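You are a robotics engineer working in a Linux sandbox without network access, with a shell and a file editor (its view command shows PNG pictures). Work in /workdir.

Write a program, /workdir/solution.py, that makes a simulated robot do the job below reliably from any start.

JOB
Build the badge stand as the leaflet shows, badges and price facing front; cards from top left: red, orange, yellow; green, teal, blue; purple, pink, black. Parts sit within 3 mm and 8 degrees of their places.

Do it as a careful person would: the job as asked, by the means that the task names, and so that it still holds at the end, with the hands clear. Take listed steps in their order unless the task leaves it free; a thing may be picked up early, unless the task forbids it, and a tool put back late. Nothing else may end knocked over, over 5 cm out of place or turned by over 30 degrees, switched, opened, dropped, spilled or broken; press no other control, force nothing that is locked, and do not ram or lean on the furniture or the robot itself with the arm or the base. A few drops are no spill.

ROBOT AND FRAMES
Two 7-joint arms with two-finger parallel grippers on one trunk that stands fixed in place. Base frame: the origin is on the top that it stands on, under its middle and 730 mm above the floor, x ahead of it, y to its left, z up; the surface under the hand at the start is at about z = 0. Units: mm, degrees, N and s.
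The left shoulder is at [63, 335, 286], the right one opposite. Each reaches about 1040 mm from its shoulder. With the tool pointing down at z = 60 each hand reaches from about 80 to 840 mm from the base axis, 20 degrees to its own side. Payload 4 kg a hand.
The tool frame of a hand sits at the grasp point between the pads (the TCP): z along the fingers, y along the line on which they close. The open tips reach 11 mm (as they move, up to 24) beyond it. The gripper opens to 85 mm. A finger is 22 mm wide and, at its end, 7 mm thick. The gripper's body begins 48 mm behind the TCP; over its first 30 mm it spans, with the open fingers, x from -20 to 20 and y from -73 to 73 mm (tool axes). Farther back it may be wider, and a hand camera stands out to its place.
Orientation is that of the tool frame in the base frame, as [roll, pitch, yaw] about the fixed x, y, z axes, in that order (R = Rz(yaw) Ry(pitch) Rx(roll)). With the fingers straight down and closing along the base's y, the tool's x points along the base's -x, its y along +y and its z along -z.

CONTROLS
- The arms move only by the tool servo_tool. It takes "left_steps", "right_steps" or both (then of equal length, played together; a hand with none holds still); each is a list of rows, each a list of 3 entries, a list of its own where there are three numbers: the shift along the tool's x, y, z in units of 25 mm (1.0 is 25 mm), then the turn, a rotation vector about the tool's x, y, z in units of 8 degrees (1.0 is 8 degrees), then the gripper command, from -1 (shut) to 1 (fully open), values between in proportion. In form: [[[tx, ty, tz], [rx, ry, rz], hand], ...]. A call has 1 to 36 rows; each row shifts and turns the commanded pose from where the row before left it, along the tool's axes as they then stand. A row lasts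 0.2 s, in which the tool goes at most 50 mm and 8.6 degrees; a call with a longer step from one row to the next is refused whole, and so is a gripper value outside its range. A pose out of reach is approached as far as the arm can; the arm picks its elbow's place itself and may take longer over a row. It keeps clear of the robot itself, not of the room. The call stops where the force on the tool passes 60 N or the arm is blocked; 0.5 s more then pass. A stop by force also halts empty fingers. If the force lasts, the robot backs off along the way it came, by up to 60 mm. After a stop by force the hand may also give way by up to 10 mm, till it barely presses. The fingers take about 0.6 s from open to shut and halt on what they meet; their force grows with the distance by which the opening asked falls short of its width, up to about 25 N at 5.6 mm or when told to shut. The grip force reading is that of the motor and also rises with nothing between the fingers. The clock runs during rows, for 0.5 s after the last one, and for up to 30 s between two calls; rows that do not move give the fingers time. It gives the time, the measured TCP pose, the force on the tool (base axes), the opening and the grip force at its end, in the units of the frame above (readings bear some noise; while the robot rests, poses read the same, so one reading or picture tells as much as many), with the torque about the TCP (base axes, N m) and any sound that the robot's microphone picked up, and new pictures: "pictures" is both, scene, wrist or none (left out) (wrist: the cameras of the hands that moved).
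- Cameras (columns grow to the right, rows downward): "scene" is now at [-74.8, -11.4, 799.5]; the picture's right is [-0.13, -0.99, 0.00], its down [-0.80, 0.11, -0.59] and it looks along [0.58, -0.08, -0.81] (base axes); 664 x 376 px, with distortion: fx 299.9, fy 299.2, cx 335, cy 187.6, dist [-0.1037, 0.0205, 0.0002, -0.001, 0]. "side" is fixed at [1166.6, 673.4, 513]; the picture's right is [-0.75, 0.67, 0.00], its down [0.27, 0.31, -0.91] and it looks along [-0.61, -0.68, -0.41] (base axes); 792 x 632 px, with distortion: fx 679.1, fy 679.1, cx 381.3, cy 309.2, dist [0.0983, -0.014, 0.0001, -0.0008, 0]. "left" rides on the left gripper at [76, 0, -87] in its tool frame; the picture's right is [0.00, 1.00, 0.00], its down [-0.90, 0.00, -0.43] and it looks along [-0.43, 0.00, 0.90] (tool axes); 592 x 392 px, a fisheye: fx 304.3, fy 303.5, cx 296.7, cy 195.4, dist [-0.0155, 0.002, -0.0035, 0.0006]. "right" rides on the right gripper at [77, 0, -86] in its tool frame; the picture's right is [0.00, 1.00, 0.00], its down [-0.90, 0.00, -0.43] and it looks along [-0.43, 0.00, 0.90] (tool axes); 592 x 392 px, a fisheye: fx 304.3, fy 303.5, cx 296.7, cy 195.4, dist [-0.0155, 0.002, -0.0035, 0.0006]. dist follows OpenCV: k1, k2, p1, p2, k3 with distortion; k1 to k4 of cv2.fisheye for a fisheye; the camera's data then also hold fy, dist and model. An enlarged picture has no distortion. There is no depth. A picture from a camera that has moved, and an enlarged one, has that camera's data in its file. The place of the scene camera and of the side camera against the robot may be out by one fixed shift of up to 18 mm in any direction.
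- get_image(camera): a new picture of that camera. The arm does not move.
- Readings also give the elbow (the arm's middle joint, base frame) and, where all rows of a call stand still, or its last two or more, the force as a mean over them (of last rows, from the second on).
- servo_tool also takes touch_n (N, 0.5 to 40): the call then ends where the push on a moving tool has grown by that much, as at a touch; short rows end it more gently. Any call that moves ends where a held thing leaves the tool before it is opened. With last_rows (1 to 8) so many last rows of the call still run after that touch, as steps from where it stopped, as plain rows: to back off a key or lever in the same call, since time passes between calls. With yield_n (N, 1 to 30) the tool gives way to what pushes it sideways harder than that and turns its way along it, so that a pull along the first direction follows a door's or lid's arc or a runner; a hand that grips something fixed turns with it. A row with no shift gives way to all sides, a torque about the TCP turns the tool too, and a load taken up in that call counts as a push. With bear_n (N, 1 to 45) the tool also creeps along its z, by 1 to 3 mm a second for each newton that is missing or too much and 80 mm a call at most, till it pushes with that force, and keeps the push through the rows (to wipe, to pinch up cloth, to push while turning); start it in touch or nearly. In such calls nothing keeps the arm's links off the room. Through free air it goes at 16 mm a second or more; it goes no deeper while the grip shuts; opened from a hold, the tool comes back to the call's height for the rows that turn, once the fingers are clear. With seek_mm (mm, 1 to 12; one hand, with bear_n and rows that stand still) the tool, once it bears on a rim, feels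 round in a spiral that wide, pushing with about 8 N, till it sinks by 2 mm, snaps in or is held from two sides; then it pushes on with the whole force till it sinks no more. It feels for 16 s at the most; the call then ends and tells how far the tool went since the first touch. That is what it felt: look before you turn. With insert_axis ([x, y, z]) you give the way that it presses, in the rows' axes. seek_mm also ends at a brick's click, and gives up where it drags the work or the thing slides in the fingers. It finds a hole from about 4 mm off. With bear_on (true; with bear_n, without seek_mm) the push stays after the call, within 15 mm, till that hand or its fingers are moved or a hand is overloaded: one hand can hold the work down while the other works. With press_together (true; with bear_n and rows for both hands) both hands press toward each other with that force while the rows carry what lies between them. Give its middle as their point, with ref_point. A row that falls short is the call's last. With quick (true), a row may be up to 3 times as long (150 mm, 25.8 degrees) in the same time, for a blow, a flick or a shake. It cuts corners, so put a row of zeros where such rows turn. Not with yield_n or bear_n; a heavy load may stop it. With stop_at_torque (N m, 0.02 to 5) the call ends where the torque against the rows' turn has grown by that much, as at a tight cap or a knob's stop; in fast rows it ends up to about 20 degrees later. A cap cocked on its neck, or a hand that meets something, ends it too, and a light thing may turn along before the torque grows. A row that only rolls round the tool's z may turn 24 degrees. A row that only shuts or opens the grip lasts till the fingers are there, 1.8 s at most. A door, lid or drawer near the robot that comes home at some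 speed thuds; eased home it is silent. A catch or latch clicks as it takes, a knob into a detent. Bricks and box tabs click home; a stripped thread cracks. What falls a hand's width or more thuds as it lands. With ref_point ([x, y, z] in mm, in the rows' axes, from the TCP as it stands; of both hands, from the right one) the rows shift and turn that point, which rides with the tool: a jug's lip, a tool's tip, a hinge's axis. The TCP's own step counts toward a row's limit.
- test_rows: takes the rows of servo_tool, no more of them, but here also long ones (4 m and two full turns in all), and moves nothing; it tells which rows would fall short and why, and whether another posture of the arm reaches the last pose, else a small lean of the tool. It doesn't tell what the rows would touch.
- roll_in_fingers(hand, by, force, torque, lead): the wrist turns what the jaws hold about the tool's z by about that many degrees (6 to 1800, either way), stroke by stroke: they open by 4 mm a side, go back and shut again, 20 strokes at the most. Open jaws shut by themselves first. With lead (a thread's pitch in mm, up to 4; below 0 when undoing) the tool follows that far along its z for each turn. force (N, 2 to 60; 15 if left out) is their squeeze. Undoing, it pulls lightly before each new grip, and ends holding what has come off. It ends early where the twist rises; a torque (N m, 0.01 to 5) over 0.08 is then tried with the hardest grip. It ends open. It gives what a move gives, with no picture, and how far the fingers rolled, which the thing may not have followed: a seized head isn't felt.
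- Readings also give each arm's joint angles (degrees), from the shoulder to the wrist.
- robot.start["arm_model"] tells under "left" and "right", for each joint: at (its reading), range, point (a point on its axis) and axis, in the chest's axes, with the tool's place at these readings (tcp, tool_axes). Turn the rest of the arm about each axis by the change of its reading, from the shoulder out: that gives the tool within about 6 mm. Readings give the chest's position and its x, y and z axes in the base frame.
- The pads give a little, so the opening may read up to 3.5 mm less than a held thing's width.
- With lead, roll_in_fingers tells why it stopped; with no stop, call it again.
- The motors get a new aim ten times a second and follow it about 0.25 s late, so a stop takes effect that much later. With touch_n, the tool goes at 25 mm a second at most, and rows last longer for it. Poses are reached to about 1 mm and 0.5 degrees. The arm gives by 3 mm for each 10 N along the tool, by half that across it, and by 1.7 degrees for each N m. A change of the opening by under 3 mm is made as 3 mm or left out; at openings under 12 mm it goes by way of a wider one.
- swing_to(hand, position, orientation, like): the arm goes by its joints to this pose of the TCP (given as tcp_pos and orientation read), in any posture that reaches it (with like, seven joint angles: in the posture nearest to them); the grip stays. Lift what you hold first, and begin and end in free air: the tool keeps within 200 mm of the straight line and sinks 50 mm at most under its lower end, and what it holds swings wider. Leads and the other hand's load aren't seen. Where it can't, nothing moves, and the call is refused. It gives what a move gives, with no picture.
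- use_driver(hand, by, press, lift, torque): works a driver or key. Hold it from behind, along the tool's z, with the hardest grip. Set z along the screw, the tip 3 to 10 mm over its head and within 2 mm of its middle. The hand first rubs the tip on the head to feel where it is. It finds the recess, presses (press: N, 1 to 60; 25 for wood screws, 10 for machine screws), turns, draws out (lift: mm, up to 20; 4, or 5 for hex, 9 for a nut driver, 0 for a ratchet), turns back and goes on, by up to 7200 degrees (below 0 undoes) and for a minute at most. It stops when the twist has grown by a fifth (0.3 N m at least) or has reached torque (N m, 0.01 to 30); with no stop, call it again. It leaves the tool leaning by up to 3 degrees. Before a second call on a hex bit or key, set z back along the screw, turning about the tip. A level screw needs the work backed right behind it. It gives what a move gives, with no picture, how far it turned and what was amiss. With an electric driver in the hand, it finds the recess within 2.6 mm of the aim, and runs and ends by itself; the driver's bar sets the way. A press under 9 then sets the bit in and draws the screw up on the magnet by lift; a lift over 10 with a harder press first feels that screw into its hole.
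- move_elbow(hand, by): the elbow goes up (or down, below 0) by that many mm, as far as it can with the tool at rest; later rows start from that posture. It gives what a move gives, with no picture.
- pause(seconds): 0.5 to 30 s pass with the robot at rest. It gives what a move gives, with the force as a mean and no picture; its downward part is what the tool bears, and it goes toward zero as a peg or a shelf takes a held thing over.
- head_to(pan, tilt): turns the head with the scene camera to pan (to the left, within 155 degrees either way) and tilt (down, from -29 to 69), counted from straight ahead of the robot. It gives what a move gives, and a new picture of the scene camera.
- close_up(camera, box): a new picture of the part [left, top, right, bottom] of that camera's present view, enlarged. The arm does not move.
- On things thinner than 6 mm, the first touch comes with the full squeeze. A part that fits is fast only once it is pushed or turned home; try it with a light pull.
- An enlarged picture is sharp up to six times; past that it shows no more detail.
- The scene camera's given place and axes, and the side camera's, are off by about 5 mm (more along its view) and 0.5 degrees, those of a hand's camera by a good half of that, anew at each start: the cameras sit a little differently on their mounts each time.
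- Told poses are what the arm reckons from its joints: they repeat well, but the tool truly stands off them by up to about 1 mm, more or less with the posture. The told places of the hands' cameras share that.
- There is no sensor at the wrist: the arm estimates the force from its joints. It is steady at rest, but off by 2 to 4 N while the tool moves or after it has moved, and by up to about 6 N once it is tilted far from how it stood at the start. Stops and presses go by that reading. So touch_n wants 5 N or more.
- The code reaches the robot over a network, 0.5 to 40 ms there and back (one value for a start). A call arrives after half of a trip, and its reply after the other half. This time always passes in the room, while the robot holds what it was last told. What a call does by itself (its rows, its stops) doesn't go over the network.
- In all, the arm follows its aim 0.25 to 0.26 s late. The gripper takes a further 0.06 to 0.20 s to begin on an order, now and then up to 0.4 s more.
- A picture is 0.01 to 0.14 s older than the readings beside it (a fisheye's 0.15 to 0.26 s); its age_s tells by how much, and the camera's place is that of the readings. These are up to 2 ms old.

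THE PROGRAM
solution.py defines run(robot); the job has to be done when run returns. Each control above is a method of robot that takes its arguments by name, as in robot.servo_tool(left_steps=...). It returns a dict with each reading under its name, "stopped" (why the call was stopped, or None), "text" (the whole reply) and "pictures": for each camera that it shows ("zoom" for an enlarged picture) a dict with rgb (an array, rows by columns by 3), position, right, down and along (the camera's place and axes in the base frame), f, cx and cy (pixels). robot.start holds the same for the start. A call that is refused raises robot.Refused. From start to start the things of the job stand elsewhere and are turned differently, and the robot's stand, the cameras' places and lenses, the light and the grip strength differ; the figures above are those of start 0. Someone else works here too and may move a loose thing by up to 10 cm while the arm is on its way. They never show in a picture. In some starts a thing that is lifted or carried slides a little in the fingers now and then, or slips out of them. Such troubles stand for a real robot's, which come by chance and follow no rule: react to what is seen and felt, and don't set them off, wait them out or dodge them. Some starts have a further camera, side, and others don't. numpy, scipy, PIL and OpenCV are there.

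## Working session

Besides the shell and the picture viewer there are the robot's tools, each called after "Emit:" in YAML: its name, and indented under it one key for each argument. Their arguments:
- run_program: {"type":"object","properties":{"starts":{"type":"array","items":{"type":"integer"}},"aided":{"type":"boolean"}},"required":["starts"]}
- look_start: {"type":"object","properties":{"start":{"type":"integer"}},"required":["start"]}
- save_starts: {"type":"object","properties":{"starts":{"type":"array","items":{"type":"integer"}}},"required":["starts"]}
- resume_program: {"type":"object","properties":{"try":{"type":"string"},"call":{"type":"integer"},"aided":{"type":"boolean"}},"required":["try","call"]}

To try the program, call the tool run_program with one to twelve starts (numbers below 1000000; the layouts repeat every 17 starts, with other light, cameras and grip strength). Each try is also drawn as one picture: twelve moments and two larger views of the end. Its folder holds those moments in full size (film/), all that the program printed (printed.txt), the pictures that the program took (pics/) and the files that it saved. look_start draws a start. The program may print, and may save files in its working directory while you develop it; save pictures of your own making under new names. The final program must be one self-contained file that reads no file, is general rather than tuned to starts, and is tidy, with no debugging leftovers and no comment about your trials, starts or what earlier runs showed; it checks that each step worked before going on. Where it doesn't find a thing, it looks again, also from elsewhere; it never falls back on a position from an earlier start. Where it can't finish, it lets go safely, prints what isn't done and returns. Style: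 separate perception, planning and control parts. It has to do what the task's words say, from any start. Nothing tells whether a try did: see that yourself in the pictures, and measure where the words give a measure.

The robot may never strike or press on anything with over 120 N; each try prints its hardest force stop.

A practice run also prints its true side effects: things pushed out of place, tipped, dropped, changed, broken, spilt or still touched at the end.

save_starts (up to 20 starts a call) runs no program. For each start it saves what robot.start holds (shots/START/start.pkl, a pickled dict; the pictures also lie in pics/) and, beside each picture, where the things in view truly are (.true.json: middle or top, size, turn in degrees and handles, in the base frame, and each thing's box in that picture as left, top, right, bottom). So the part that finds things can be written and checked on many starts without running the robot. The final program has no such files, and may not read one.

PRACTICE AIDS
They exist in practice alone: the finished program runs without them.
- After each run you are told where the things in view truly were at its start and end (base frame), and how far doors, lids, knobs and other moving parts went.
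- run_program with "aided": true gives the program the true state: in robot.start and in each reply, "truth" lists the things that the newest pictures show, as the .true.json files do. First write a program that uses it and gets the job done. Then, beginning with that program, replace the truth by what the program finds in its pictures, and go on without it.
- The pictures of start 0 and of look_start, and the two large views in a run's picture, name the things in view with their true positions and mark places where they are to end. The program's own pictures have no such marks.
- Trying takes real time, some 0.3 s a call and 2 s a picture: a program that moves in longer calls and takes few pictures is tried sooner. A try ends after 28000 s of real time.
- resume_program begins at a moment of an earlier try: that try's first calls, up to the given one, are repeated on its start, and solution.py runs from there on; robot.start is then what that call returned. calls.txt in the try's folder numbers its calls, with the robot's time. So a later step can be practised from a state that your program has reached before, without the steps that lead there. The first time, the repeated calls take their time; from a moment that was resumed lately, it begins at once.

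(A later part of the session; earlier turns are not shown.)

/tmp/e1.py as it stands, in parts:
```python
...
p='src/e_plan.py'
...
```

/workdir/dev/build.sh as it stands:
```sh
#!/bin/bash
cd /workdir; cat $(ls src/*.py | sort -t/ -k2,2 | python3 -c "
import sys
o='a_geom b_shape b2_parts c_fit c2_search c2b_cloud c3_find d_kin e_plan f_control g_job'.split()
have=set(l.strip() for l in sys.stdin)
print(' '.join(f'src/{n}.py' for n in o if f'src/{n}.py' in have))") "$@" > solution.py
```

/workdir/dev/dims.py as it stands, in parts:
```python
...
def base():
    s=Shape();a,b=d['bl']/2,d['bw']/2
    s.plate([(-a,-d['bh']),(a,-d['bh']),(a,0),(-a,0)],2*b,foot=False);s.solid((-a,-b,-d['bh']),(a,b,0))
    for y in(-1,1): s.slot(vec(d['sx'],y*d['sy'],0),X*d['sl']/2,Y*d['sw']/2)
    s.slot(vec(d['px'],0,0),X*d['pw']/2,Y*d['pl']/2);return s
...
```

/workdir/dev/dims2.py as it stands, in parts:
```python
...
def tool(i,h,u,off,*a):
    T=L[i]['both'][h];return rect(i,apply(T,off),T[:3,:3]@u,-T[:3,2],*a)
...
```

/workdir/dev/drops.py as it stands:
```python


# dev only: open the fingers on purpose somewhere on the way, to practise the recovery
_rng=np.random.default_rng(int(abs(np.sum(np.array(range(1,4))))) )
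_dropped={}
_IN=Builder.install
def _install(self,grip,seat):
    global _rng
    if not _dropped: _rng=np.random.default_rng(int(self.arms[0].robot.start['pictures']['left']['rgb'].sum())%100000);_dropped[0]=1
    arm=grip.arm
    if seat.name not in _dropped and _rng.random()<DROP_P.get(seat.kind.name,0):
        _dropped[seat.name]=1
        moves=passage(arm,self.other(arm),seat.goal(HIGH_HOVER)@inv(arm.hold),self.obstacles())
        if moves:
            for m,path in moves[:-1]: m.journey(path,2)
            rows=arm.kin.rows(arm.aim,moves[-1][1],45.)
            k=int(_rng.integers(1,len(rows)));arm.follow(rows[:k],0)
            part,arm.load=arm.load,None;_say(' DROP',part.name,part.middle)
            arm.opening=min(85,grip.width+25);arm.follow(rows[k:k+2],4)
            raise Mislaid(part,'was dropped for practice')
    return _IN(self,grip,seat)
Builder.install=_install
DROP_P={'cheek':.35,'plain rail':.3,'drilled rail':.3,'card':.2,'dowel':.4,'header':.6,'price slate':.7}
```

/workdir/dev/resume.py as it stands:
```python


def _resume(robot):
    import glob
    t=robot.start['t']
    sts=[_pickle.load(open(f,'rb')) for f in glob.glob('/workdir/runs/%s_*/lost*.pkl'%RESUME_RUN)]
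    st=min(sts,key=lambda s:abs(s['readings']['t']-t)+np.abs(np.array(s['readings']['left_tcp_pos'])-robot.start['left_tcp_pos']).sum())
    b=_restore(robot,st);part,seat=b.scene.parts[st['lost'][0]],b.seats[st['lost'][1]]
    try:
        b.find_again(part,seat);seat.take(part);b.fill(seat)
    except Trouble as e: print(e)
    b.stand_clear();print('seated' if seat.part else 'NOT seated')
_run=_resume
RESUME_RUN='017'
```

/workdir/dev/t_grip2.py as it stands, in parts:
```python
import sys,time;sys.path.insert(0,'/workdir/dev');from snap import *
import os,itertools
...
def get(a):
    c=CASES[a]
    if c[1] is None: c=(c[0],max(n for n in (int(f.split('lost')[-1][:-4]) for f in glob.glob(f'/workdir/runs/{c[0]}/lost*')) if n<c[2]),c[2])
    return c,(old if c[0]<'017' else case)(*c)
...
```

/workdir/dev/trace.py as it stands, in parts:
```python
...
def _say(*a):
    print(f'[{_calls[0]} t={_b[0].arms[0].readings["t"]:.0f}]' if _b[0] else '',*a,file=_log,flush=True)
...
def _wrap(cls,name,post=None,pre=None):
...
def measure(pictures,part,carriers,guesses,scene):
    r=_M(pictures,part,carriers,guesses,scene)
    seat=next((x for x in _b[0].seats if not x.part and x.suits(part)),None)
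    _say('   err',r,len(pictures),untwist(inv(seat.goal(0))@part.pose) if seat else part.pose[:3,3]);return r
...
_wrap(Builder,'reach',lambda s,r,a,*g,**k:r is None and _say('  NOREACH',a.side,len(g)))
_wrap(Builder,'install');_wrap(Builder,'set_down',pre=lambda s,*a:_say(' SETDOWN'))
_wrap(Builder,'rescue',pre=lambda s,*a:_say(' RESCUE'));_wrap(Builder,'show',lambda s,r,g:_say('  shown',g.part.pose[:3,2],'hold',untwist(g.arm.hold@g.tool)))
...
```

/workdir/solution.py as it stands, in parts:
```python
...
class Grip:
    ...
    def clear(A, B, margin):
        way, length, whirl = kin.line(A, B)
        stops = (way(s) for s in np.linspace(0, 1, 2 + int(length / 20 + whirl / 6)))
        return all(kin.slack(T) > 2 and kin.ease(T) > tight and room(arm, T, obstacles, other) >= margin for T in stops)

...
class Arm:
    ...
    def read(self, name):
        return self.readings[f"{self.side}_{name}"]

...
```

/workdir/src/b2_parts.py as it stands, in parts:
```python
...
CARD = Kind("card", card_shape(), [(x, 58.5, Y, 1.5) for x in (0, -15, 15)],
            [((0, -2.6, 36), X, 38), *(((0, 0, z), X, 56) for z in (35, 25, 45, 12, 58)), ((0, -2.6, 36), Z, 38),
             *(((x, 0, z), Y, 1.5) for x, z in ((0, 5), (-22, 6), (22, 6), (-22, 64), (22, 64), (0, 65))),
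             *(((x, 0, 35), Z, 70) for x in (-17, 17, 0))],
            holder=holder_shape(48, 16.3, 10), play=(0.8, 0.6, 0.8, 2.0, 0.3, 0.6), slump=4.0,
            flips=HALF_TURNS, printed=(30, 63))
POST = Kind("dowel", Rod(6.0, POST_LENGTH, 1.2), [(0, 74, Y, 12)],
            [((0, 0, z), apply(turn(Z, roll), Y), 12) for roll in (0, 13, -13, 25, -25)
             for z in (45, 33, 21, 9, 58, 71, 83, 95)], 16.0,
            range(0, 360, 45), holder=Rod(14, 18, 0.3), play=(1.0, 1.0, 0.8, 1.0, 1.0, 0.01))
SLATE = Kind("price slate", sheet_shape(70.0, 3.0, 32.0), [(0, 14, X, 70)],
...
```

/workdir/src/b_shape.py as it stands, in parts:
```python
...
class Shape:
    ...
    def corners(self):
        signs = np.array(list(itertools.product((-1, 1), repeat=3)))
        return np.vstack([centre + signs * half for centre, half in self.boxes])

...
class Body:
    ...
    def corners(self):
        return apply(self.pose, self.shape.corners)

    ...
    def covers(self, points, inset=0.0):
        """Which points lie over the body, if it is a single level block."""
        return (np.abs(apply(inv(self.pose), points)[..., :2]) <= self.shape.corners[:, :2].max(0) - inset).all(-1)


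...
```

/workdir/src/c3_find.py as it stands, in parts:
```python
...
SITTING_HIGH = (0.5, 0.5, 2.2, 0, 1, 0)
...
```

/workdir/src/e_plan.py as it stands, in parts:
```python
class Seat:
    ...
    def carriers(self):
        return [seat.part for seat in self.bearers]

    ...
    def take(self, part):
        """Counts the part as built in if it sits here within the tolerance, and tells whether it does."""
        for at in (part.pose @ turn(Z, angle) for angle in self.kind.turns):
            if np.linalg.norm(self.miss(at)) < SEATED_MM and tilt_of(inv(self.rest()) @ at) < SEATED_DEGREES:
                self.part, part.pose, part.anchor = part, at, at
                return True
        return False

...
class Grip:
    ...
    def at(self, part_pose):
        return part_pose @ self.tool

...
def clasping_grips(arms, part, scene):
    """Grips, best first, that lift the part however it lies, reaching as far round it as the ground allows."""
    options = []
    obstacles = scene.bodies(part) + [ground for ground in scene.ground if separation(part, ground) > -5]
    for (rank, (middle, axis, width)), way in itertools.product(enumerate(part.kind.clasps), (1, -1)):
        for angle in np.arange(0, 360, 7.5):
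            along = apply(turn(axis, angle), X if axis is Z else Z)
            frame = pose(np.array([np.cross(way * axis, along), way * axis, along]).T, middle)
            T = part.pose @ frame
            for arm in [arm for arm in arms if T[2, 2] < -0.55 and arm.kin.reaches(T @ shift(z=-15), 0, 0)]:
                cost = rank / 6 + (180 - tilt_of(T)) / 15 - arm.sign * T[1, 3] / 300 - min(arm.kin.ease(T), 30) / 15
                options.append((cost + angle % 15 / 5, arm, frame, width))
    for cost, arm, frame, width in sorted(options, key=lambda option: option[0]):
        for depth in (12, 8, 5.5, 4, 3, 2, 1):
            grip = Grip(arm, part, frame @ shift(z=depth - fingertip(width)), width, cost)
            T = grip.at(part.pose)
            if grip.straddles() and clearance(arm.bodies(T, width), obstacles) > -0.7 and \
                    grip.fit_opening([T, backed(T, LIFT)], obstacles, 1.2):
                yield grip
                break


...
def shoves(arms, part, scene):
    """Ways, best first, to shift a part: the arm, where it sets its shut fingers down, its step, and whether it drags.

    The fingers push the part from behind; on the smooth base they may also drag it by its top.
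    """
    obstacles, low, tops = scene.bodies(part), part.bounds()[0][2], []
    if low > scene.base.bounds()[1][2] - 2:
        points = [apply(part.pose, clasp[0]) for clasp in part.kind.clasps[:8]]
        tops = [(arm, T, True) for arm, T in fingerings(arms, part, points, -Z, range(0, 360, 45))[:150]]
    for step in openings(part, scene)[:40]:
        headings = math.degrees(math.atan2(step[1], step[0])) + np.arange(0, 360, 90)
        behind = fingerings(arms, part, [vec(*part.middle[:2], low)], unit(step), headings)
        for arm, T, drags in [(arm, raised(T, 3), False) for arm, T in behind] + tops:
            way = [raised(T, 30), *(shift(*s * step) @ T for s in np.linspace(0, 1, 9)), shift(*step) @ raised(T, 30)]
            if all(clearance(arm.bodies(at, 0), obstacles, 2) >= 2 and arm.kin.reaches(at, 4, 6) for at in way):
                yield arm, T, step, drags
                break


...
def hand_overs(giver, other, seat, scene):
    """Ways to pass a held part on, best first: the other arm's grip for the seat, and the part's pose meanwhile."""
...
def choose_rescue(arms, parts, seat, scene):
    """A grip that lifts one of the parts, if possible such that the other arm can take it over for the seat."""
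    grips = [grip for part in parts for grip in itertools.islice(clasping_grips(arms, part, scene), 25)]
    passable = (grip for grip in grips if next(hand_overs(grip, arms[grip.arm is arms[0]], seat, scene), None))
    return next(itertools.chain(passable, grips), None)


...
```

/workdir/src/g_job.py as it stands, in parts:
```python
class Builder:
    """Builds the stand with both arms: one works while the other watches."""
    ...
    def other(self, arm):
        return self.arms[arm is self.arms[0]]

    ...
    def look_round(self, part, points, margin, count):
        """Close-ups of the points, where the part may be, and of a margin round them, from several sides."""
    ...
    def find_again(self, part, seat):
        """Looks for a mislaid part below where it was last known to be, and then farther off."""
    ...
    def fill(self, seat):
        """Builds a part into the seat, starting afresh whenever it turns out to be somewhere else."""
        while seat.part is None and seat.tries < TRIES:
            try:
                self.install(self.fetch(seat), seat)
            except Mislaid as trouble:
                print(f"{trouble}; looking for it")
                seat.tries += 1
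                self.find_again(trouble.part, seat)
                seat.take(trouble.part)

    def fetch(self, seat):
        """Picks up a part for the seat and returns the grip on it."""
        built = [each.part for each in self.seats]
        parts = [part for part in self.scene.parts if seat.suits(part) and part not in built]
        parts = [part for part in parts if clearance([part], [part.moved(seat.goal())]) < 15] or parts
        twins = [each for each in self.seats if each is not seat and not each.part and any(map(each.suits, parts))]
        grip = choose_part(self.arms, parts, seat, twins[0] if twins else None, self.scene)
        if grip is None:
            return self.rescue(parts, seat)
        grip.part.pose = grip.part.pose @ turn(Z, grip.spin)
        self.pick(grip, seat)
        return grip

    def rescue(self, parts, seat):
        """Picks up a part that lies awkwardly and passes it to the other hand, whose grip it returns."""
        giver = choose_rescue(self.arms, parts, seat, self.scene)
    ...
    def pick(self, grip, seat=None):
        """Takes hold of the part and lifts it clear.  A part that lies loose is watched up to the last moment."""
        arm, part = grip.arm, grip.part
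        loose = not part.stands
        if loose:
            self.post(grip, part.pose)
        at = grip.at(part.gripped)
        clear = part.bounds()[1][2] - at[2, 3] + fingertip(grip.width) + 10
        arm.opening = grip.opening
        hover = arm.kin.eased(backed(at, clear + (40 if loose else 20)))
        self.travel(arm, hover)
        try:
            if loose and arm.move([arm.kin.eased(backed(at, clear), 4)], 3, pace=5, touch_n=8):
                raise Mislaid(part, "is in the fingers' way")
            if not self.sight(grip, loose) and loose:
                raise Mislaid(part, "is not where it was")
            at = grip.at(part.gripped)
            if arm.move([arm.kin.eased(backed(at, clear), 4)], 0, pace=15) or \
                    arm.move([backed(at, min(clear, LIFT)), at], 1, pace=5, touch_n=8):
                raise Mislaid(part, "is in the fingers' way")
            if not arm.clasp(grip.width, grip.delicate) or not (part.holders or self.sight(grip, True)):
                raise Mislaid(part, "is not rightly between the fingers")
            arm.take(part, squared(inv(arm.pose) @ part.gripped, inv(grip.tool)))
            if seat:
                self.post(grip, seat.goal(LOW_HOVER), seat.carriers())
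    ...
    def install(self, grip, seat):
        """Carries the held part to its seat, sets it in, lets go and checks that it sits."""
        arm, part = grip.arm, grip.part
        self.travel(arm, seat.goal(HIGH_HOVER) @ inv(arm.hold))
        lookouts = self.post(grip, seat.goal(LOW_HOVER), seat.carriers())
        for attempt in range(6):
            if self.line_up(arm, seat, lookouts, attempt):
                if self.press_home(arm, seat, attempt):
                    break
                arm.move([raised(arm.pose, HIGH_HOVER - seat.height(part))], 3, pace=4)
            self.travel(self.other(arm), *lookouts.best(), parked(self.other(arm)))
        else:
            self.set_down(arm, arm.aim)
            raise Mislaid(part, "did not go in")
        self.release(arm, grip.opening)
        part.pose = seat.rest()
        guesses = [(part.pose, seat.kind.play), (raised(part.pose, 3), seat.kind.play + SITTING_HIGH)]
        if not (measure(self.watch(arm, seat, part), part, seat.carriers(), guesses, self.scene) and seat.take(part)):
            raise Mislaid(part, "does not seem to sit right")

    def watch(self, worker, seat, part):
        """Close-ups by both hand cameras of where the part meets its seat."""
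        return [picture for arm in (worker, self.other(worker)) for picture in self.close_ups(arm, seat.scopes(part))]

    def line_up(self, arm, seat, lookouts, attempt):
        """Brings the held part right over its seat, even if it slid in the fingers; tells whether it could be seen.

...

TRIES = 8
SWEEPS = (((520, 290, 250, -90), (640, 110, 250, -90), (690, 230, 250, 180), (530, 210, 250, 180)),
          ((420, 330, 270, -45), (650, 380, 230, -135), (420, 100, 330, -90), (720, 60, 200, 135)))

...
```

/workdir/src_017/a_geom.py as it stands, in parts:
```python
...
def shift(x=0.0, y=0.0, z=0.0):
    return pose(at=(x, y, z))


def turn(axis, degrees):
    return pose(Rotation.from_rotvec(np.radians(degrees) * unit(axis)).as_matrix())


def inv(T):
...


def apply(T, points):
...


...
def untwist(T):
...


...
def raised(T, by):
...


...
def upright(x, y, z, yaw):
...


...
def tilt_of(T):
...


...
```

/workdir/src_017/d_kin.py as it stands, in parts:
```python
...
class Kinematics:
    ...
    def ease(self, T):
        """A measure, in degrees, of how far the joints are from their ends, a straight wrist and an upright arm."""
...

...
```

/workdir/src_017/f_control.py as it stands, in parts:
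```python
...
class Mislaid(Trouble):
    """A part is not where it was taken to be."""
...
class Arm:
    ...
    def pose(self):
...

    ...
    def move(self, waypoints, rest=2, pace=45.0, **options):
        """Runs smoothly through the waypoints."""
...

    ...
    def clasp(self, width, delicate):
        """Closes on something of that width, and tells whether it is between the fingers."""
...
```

```bash
cd /workdir; cat > /tmp/ed1.py <<'E'
import sys;sys.path.insert(0,'/workdir/dev');from ed import *
sub('src/b2_parts.py','''            [((0, 0, z), apply(turn(Z, roll), Y), 12) for roll in (0, 13, -13, 25, -25)
             for z in (45, 33, 21, 9, 58, 71, 83, 95)], 16.0,
            range''','''            [((0, 0, z), apply(turn(Z, roll), Y), 12) for z in sorted(range(7, 100, 5), key=lambda z: abs(z - 40))
             for roll in (0, 13, -13, 25, -25)], 16.0,
            range''')
sub('src/e_plan.py','''cost = rank / 6 + (180 - tilt_of(T)) / 15 - arm.sign * T[1, 3] / 300 - min(arm.kin.ease(T), 30) / 15
''','''cost = 3 * rank / len(part.kind.clasps) + (180 - tilt_of(T) - min(arm.kin.ease(T), 30)) / 15
                cost -= arm.sign * T[1, 3] / 300
''')
sub('src/e_plan.py','''        points = [apply(part.pose, clasp[0]) for clasp in part.kind.clasps[:8]]
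''','''        points = apply(part.pose, [*dict.fromkeys(clasp[0] for clasp in part.kind.clasps)][:8])
''')
E
python3 /tmp/ed1.py; dev/build.sh; cat > /tmp/x1.py <<'E'
import sys;sys.path.insert(0,'/workdir/dev')
from t_grip2 import *
c,(B,S,p,seat)=get(3)
rng=np.random.default_rng(0)
cases=[(519,189,0),(610,184,0),(527,175.6,18.6),(540,160,0),(560,147,0),(560,170,10),(600,170,-15)]
for x,y,yaw in cases:
    p.pose=upright(x,y,15.2,yaw)@turn(Y,90)@shift(z=-52);t=time.time()
    g=choose_rescue(B.arms,[p],seat,S)
    print(x,y,yaw,g and (g.tool[:3,3].round(),round(180-tilt_of(g.at(p.pose))),g.opening,bool(next(hand_overs(g,B.other(g.arm),seat,S),None))),f'{time.time()-t:.0f}s',flush=True)
    if not g:
        for a,T,step,d in itertools.islice(shoves(B.arms,p,S),3): print('   ',a.side,T[:3,3].round(),T[:3,2].round(2),step.round())
E
python3 /tmp/x1.py; dev/build.sh dev/trace.py dev/resume.py
```

```text
519 189 0 (array([-22.,   0.,  16.]), 15, 27.0, True) 17s
610 184 0 (array([-20.,   0.,  77.]), 0, 27.0, False) 18s
527 175.6 18.6 None 23s
    left [595. 176.  36.] [ 0.  0. -1.] [-40.   0.   0.]
    left [461. 180.  38.] [-0.   -0.17 -0.98] [40.  0.  0.]
    right [479. 189.  37.] [ 0.41 -0.11 -0.91] [ 39. -10.   0.]
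540 160 0 None 15s
    left [611. 164.  39.] [-0.17 -0.17 -0.97] [-75.   0.   0.]
    left [608. 164.  38.] [-0.   -0.17 -0.98] [-40.   0.   0.]
    left [472. 170.  39.] [-0.   -0.42 -0.91] [40.  0.  0.]
560 147 0 None 11s
    left [623. 175.  39.] [ 0.11 -0.41 -0.91] [-39. -10.   0.]
    left [497. 175.  39.] [-0.11 -0.41 -0.91] [ 39. -10.   0.]
560 170 10 None 13s
    left [629. 170.  36.] [ 0.  0. -1.] [-75.   0.   0.]
    left [629. 170.  36.] [ 0.  0. -1.] [-40.   0.   0.]
    left [491. 174.  38.] [-0.   -0.17 -0.98] [40.  0.  0.]
600 170 -15 None 8s
    left [532. 174.  38.] [-0.   -0.17 -0.98] [40.  0.  0.]
    left [543. 165.  39.] [ 0.11 -0.41 -0.91] [39. 10.  0.]
    left [668. 174.  38.] [-0.   -0.17 -0.98] [-120.    0.    0.]
```

Emit:
resume_program:
  try: "017_start54"
  call: 726
  aided: true

```text
start 54: the program ran to its end; ended at 2307 s after 201 calls; force stops 0; side effects: none; picture: runs/021_start54/film.png
truly, at the start (base frame, mm): stepped cheek middle [725.0, -45.0, 57.0], turned 90.0 degrees; stepped cheek middle [725.0, 125.0, 57.0], turned 90.0 degrees; plain rail middle [575.0, -157.0, 20.0], turned 180.0 degrees; plain rail middle [575.0, -267.0, 20.0], turned 180.0 degrees; drilled rail middle [575.0, -212.0, 20.0], turned 180.0 degrees; dowel post middle [725.0, 255.0, 61.0], turned 90.0 degrees; dowel post middle [725.0, 325.0, 61.0], turned 90.0 degrees; header sign middle [575.0, -322.0, 30.0], turned 180.0 degrees; price slate middle [660.0, 320.0, 25.0], turned 90.0 degrees; red badge card middle [563.0, 220.0, 44.0], turned 90.0 degrees; orange badge card middle [663.0, 220.0, 44.0], turned 90.0 degrees; yellow badge card middle [463.0, 320.0, 44.0], turned 90.0 degrees; green badge card middle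 [613.0, 220.0, 44.0], turned 90.0 degrees; teal badge card middle [513.0, 220.0, 44.0], turned 90.0 degrees; blue badge card middle [513.0, 320.0, 44.0], turned 90.0 degrees; purple badge card middle [463.0, 220.0, 44.0], turned 90.0 degrees
truly, at the end (base frame, mm): stepped cheek middle [561.0, 113.0, 66.0], turned 180.0 degrees; stepped cheek middle [560.0, -83.0, 66.0], turned 180.0 degrees; plain rail middle [606.0, 15.0, 53.0], turned -90.0 degrees; plain rail middle [560.0, 15.0, 83.0], turned -90.0 degrees; drilled rail middle [514.0, 15.0, 113.0], turned -90.0 degrees; dowel post middle [514.0, -99.0, 160.0], turned 89.0 degrees; dowel post middle [515.0, 129.0, 160.0], turned -77.0 degrees; header sign middle [575.0, -322.0, 30.0], turned 180.0 degrees; price slate middle [660.0, 320.0, 25.0], turned 90.0 degrees; red badge card middle [519.0, -47.0, 148.0], turned 90.0 degrees; orange badge card middle [520.0, 16.0, 148.0], turned 90.0 degrees; yellow badge card middle [520.0, 77.0, 148.0], turned 90.0 degrees; green badge card middle [565.0, -47.0, 118.0], turned 90.0 degrees; teal badge card middle [565.0, 14.0, 118.0], turned 90.0 degrees; blue badge card middle [566.0, 76.0, 118.0], turned 90.0 degrees; purple badge card middle [611.0, -47.0, 88.0], turned 90.0 degrees
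the dowel had to be shifted; looking for it
the dowel is not where it was; looking for it
the dowel could not be passed on; looking for it
seated
```

```bash
cd /workdir; cut -c1-200 runs/021_start54/trace.txt | grep -v "ELBOW\|out of reach\|plausible\|  fit"
```

```text
[726 t=1662]  LOOKING for dowel [542.37 125.11 209.38] lost726
[761 t=1773]   wayup True [527.27 175.53  15.17] y [-0.32  0.95  0.  ] z [0.95 0.32 0.  ]
[761 t=1773]  FOUND dowel [527.27 175.53  15.17] x [ 0.  0. -1.] z [0.95 0.32 0.  ] TRUE dowel post [526.0, 175.0, 15.0] yaw -71.0 tilt 90 z [7.0, 23.0]
[761 t=1773] SEAT right dowel
[761 t=1773]  RESCUE
[766 t=1808]   call left stop: stopped in row 10 (left hand): the force on the tool changed pos [594.3 176.3  32.9] F [-1.5  0.3 -0.1] w 0.0
[768 t=1812] TROUBLE in rescue Mislaid the dowel had to be shifted
[768 t=1812]  LOOKING for dowel [438.04 155.69  15.08] lost768
[801 t=1907]   wayup True [515.17 189.4   15.54] y [ 0.  1. -0.] z [ 1. -0.  0.]
[801 t=1907]  FOUND dowel [515.17 189.4   15.54] x [ 0. -0. -1.] z [ 1. -0.  0.] TRUE dowel post [514.0, 189.0, 15.0] yaw -90.0 tilt 90 z [7.0, 23.0]
[801 t=1907]  RESCUE
[801 t=1907]  pick right [463.17 189.47  15.46] tool [-22.7    0.    20.92] lean 15 w 12 open 27.0
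[808 t=1935] TROUBLE in pick Mislaid the dowel is not where it was
[808 t=1935] TROUBLE in rescue Mislaid the dowel is not where it was
[808 t=1935]  LOOKING for dowel [463.17 189.47  15.46] lost808
[820 t=1964]   NOREACH right 1
[837 t=2024]   wayup True [607.04 185.07  15.52] y [ 0.02  1.   -0.  ] z [ 1.   -0.02  0.  ]
[837 t=2024]  FOUND dowel [607.04 185.07  15.52] x [ 0. -0. -1.] z [ 1.   -0.02  0.  ] TRUE dowel post [606.0, 185.0, 15.0] yaw -91.0 tilt 90 z [7.0, 23.0]
[837 t=2024]  RESCUE
[837 t=2024]  pick left [555.05 186.07  15.44] tool [-19.   0.  82.] lean 0 w 12 open 27.0
[847 t=2064]   held w 12.0 f 30.6 J [ 23.  53.  17.  72. -16.  57.  -2.]
[847 t=2064]  SETDOWN
[852 t=2089]   call left stop: stopped in row 6 (left hand): the force on the tool changed  pos [ 460.4 -240.3   34. ] F [-1.9  1.7 -0.7] w 12.0
[855 t=2093] TROUBLE in rescue Mislaid the dowel could not be passed on
[855 t=2093]  LOOKING for dowel [ 462.32 -158.52   15.89] lost855
[885 t=2185]   wayup True [ 462.59 -209.91   16.07] y [ 1.   -0.02 -0.  ] z [-0.02 -1.    0.  ]
[885 t=2185]  FOUND dowel [ 462.59 -209.91   16.07] x [-0. -0. -1.] z [-0.02 -1.    0.  ] TRUE dowel post [462.0, -210.0, 15.0] yaw 179.0 tilt 90 z [7.0, 23.0]
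[885 t=2185]  RESCUE
[885 t=2185]  pick right [ 463.65 -157.92   16.01] tool [-19.   0.  42.] lean 0 w 12 open 27.0
[896 t=2223]   held w 12.0 f 31.0 J [  6.  37. -16. 110.  16.  35.  56.]
[903 t=2249]    err True 2 [-82.66  74.55  50.63  -0.51  44.34   0.46]
[908 t=2259]   HANDED True left [ 0.   0.  98.5] [ 0.  0. -1.] w 12.0 F [-2.   0.5 -3.2]
[912 t=2266]    err True 2 [ 0.86 -0.79 11.71 -0.41 -0.35 -0.09]
[918 t=2281]    err True 3 [-0.33  0.26  3.87  0.26  0.11 -0.03]
[919 t=2286]   pressed 0 True [ -0.27  -0.44 -15.91  -0.24   0.21  -0.03] F [-0.9  1.1 -1.7]
[924 t=2291]    err True 2 [ -0.04  -0.31 -15.55  -0.1   -0.14   0.05]
[924 t=2291] DONE right dowel [-0.04 -0.31  0.45 -0.1  -0.14  0.05] TRUE dowel post [515.0, 129.0, 160.0] yaw -77.0 tilt 0 z [108.0, 212.0]
[927 t=2306] END real 771 cpu 119
```

```bash
cd /workdir; grep -H "clasp False" runs/01[78]_*/trace.txt | cut -c1-150; grep -n "def covers" -A8 src/b_shape.py; cat > /tmp/ed1.py <<'E'
import sys;sys.path.insert(0,'/workdir/dev');from ed import *
sub('src/g_job.py','''        """Builds a part into the seat, starting afresh whenever it turns out to be somewhere else."""
''','''        """Builds a part into the seat, starting afresh whenever it turns out to be somewhere else.

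        It breaks off if a mishap has undone an earlier step.
        """
''')
sub('src/g_job.py','''                seat.tries += 1
                self.find_again(trouble.part, seat)
                seat.take(trouble.part)
''','''                seat.tries += 1
                at_stand = self.scene.base.covers(trouble.part.corners(), -30).any()
                self.find_again(trouble.part, seat)
                seat.take(trouble.part)
                if at_stand and not self.review():
                    return

    def review(self):
        """Tells whether the topmost parts still sit; the seat of one that was knocked counts as empty again."""
        filled = [seat for seat in self.seats if seat.part]
        tops = [seat for seat in filled if not any(seat in each.bearers for each in filled)]
        pictures = self.look_round(None, np.vstack([seat.part.corners() for seat in tops]), 10, 6) if tops else []
        for seat in tops if pictures else ():
            part, seat.part = seat.part, None
            if not self.sits(part, seat, pictures):
                self.find_again(part, seat)
                seat.take(part)
        return all(seat.part for seat in tops)
''')
sub('src/g_job.py','''        part.pose = seat.rest()
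        guesses = [(part.pose, seat.kind.play), (raised(part.pose, 3), seat.kind.play + SITTING_HIGH)]
        if not (measure(self.watch(arm, seat, part), part, seat.carriers(), guesses, self.scene) and seat.take(part)):
            raise Mislaid(part, "does not seem to sit right")
''','''        part.pose = seat.rest()
        if not self.sits(part, seat, self.watch(arm, seat, part)):
            raise Mislaid(part, "does not seem to sit right")

    def sits(self, part, seat, pictures):
        """Counts the part as built in if the pictures show it in the seat, not too high and not leaning back."""
        rest, kind = seat.rest(), seat.kind
        guesses = [(rest, kind.play), (raised(rest, 3), kind.play + SITTING_HIGH)]
        guesses += [(rest @ turn(X, -3 * kind.slump), kind.play)] if kind.slump else []
        return measure(pictures, part, seat.carriers(), guesses, self.scene) and seat.take(part)
''')
sub('dev/trace.py','''_wrap(Builder,'install');''','''_wrap(Builder,'review',pre=lambda s:_say(' REVIEW'),post=lambda s,r:_say(' REVIEWED',r));_wrap(Builder,'sits',lambda s,r,p,seat,pics:(not r or len(pics)>4) and _say('  SITS',r,seat.name,untwist(inv(seat.rest())@p.pose)))
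_wrap(Builder,'shove',pre=lambda s,p:_say(' SHOVE',p.name))
_wrap(Builder,'install');''')
E
python3 /tmp/ed1.py; cat >> dev/drops.py <<'E'
_RL=Builder.release;_leant=[]
def _release(self,arm,opening):
    part=arm.load
    if part.kind is CARD and not _leant and _rng.random()<LEAN_P and part.stands and part.pose[2,3]>45:
        _leant.append(1);_say(' LEANBACK',part.name)
        arm.move([raised(part.pose,0.5)@turn(X,-9)@inv(arm.hold)],2,pace=4,touch_n=8)
    return _RL(self,arm,opening)
Builder.release=_release
LEAN_P=.12
E
dev/build.sh dev/trace.py dev/drops.py; cat dev/stat.py
```

```text
runs/017_start50/trace.txt:[711 t=1579]   clasp False 12 0.0 13.5
runs/017_start54/trace.txt:[784 t=1838]   clasp False 70 72.8 31.0
runs/017_start54/trace.txt:[810 t=1922]   clasp False 70 72.8 31.5
runs/018_start51/trace.txt:[896 t=2136]   clasp False 32 0.0 19.6
146:    def covers(self, points, inset=0.0):
147-        """Which points lie over the body, if it is a single level block."""
148-        return (np.abs(apply(inv(self.pose), points)[..., :2]) <= self.shape.corners[:, :2].max(0) - inset).all(-1)
149-
150-
151-def separation(a, b):
152-    """A lower bound of the distance between two bodies; negative where they overlap."""
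153-    T = inv(a.pose) @ b.pose
154-    R = T[:3, :3]
import sys,glob,re,collections
for f in sorted(glob.glob(f'/workdir/runs/{sys.argv[1]}_*/trace.txt')):
    out=[];seat=None
    for l in open(f):
        if ' SEAT ' in l: seat=l.split('SEAT ')[1].strip();out.append([seat,''])
        m=re.search(r'pressed (\d) (\w+) \[\s*(\S+)\s+(\S+)\s+(\S+)',l)
        if m: out[-1][1]+=('+' if m[2]=='True' else f'({float(m[5]):.0f})')
        if 'err False' in l: out[-1][1]+='?'
        if 'LOOKING' in l: out[-1][1]+='L'
    print(f.split('/')[-2],len(out),'; '.join(f'{a}:{b[:60]}' for a,b in out if b!='+'))
```

```bash
cd /workdir; cat > /tmp/ed1.py <<'E'
import sys;sys.path.insert(0,'/workdir/dev');from ed import *
sub('src/g_job.py','''                raise Mislaid(part, "is in the fingers' way")
            if not arm.clasp(''','''                raise Mislaid(part, "is in the fingers' way")
            if np.ptp(part.corners()[:, 2]) < THIN:
                arm.move([raised(at, -5)], 1, pace=4, touch_n=6)
            if not arm.clasp(''')
sub('src/g_job.py','''        """Takes hold of the part and lifts it clear.  A part that lies loose is watched up to the last moment."""
''','''        """Takes hold of the part and lifts it clear.

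        A part that lies loose is watched up to the last moment; beside a thin one the tips first feel for the ground.
        """
''')
sub('src/g_job.py','TRIES = 8\n','TRIES = 8\nTHIN = 5.0\n')
E
python3 /tmp/ed1.py; dev/build.sh dev/trace.py dev/drops.py; python3 -c "import ast;ast.parse(open('solution.py').read())"; rm -rf src_022; cp -r src src_022
```

```text
(no output)
```

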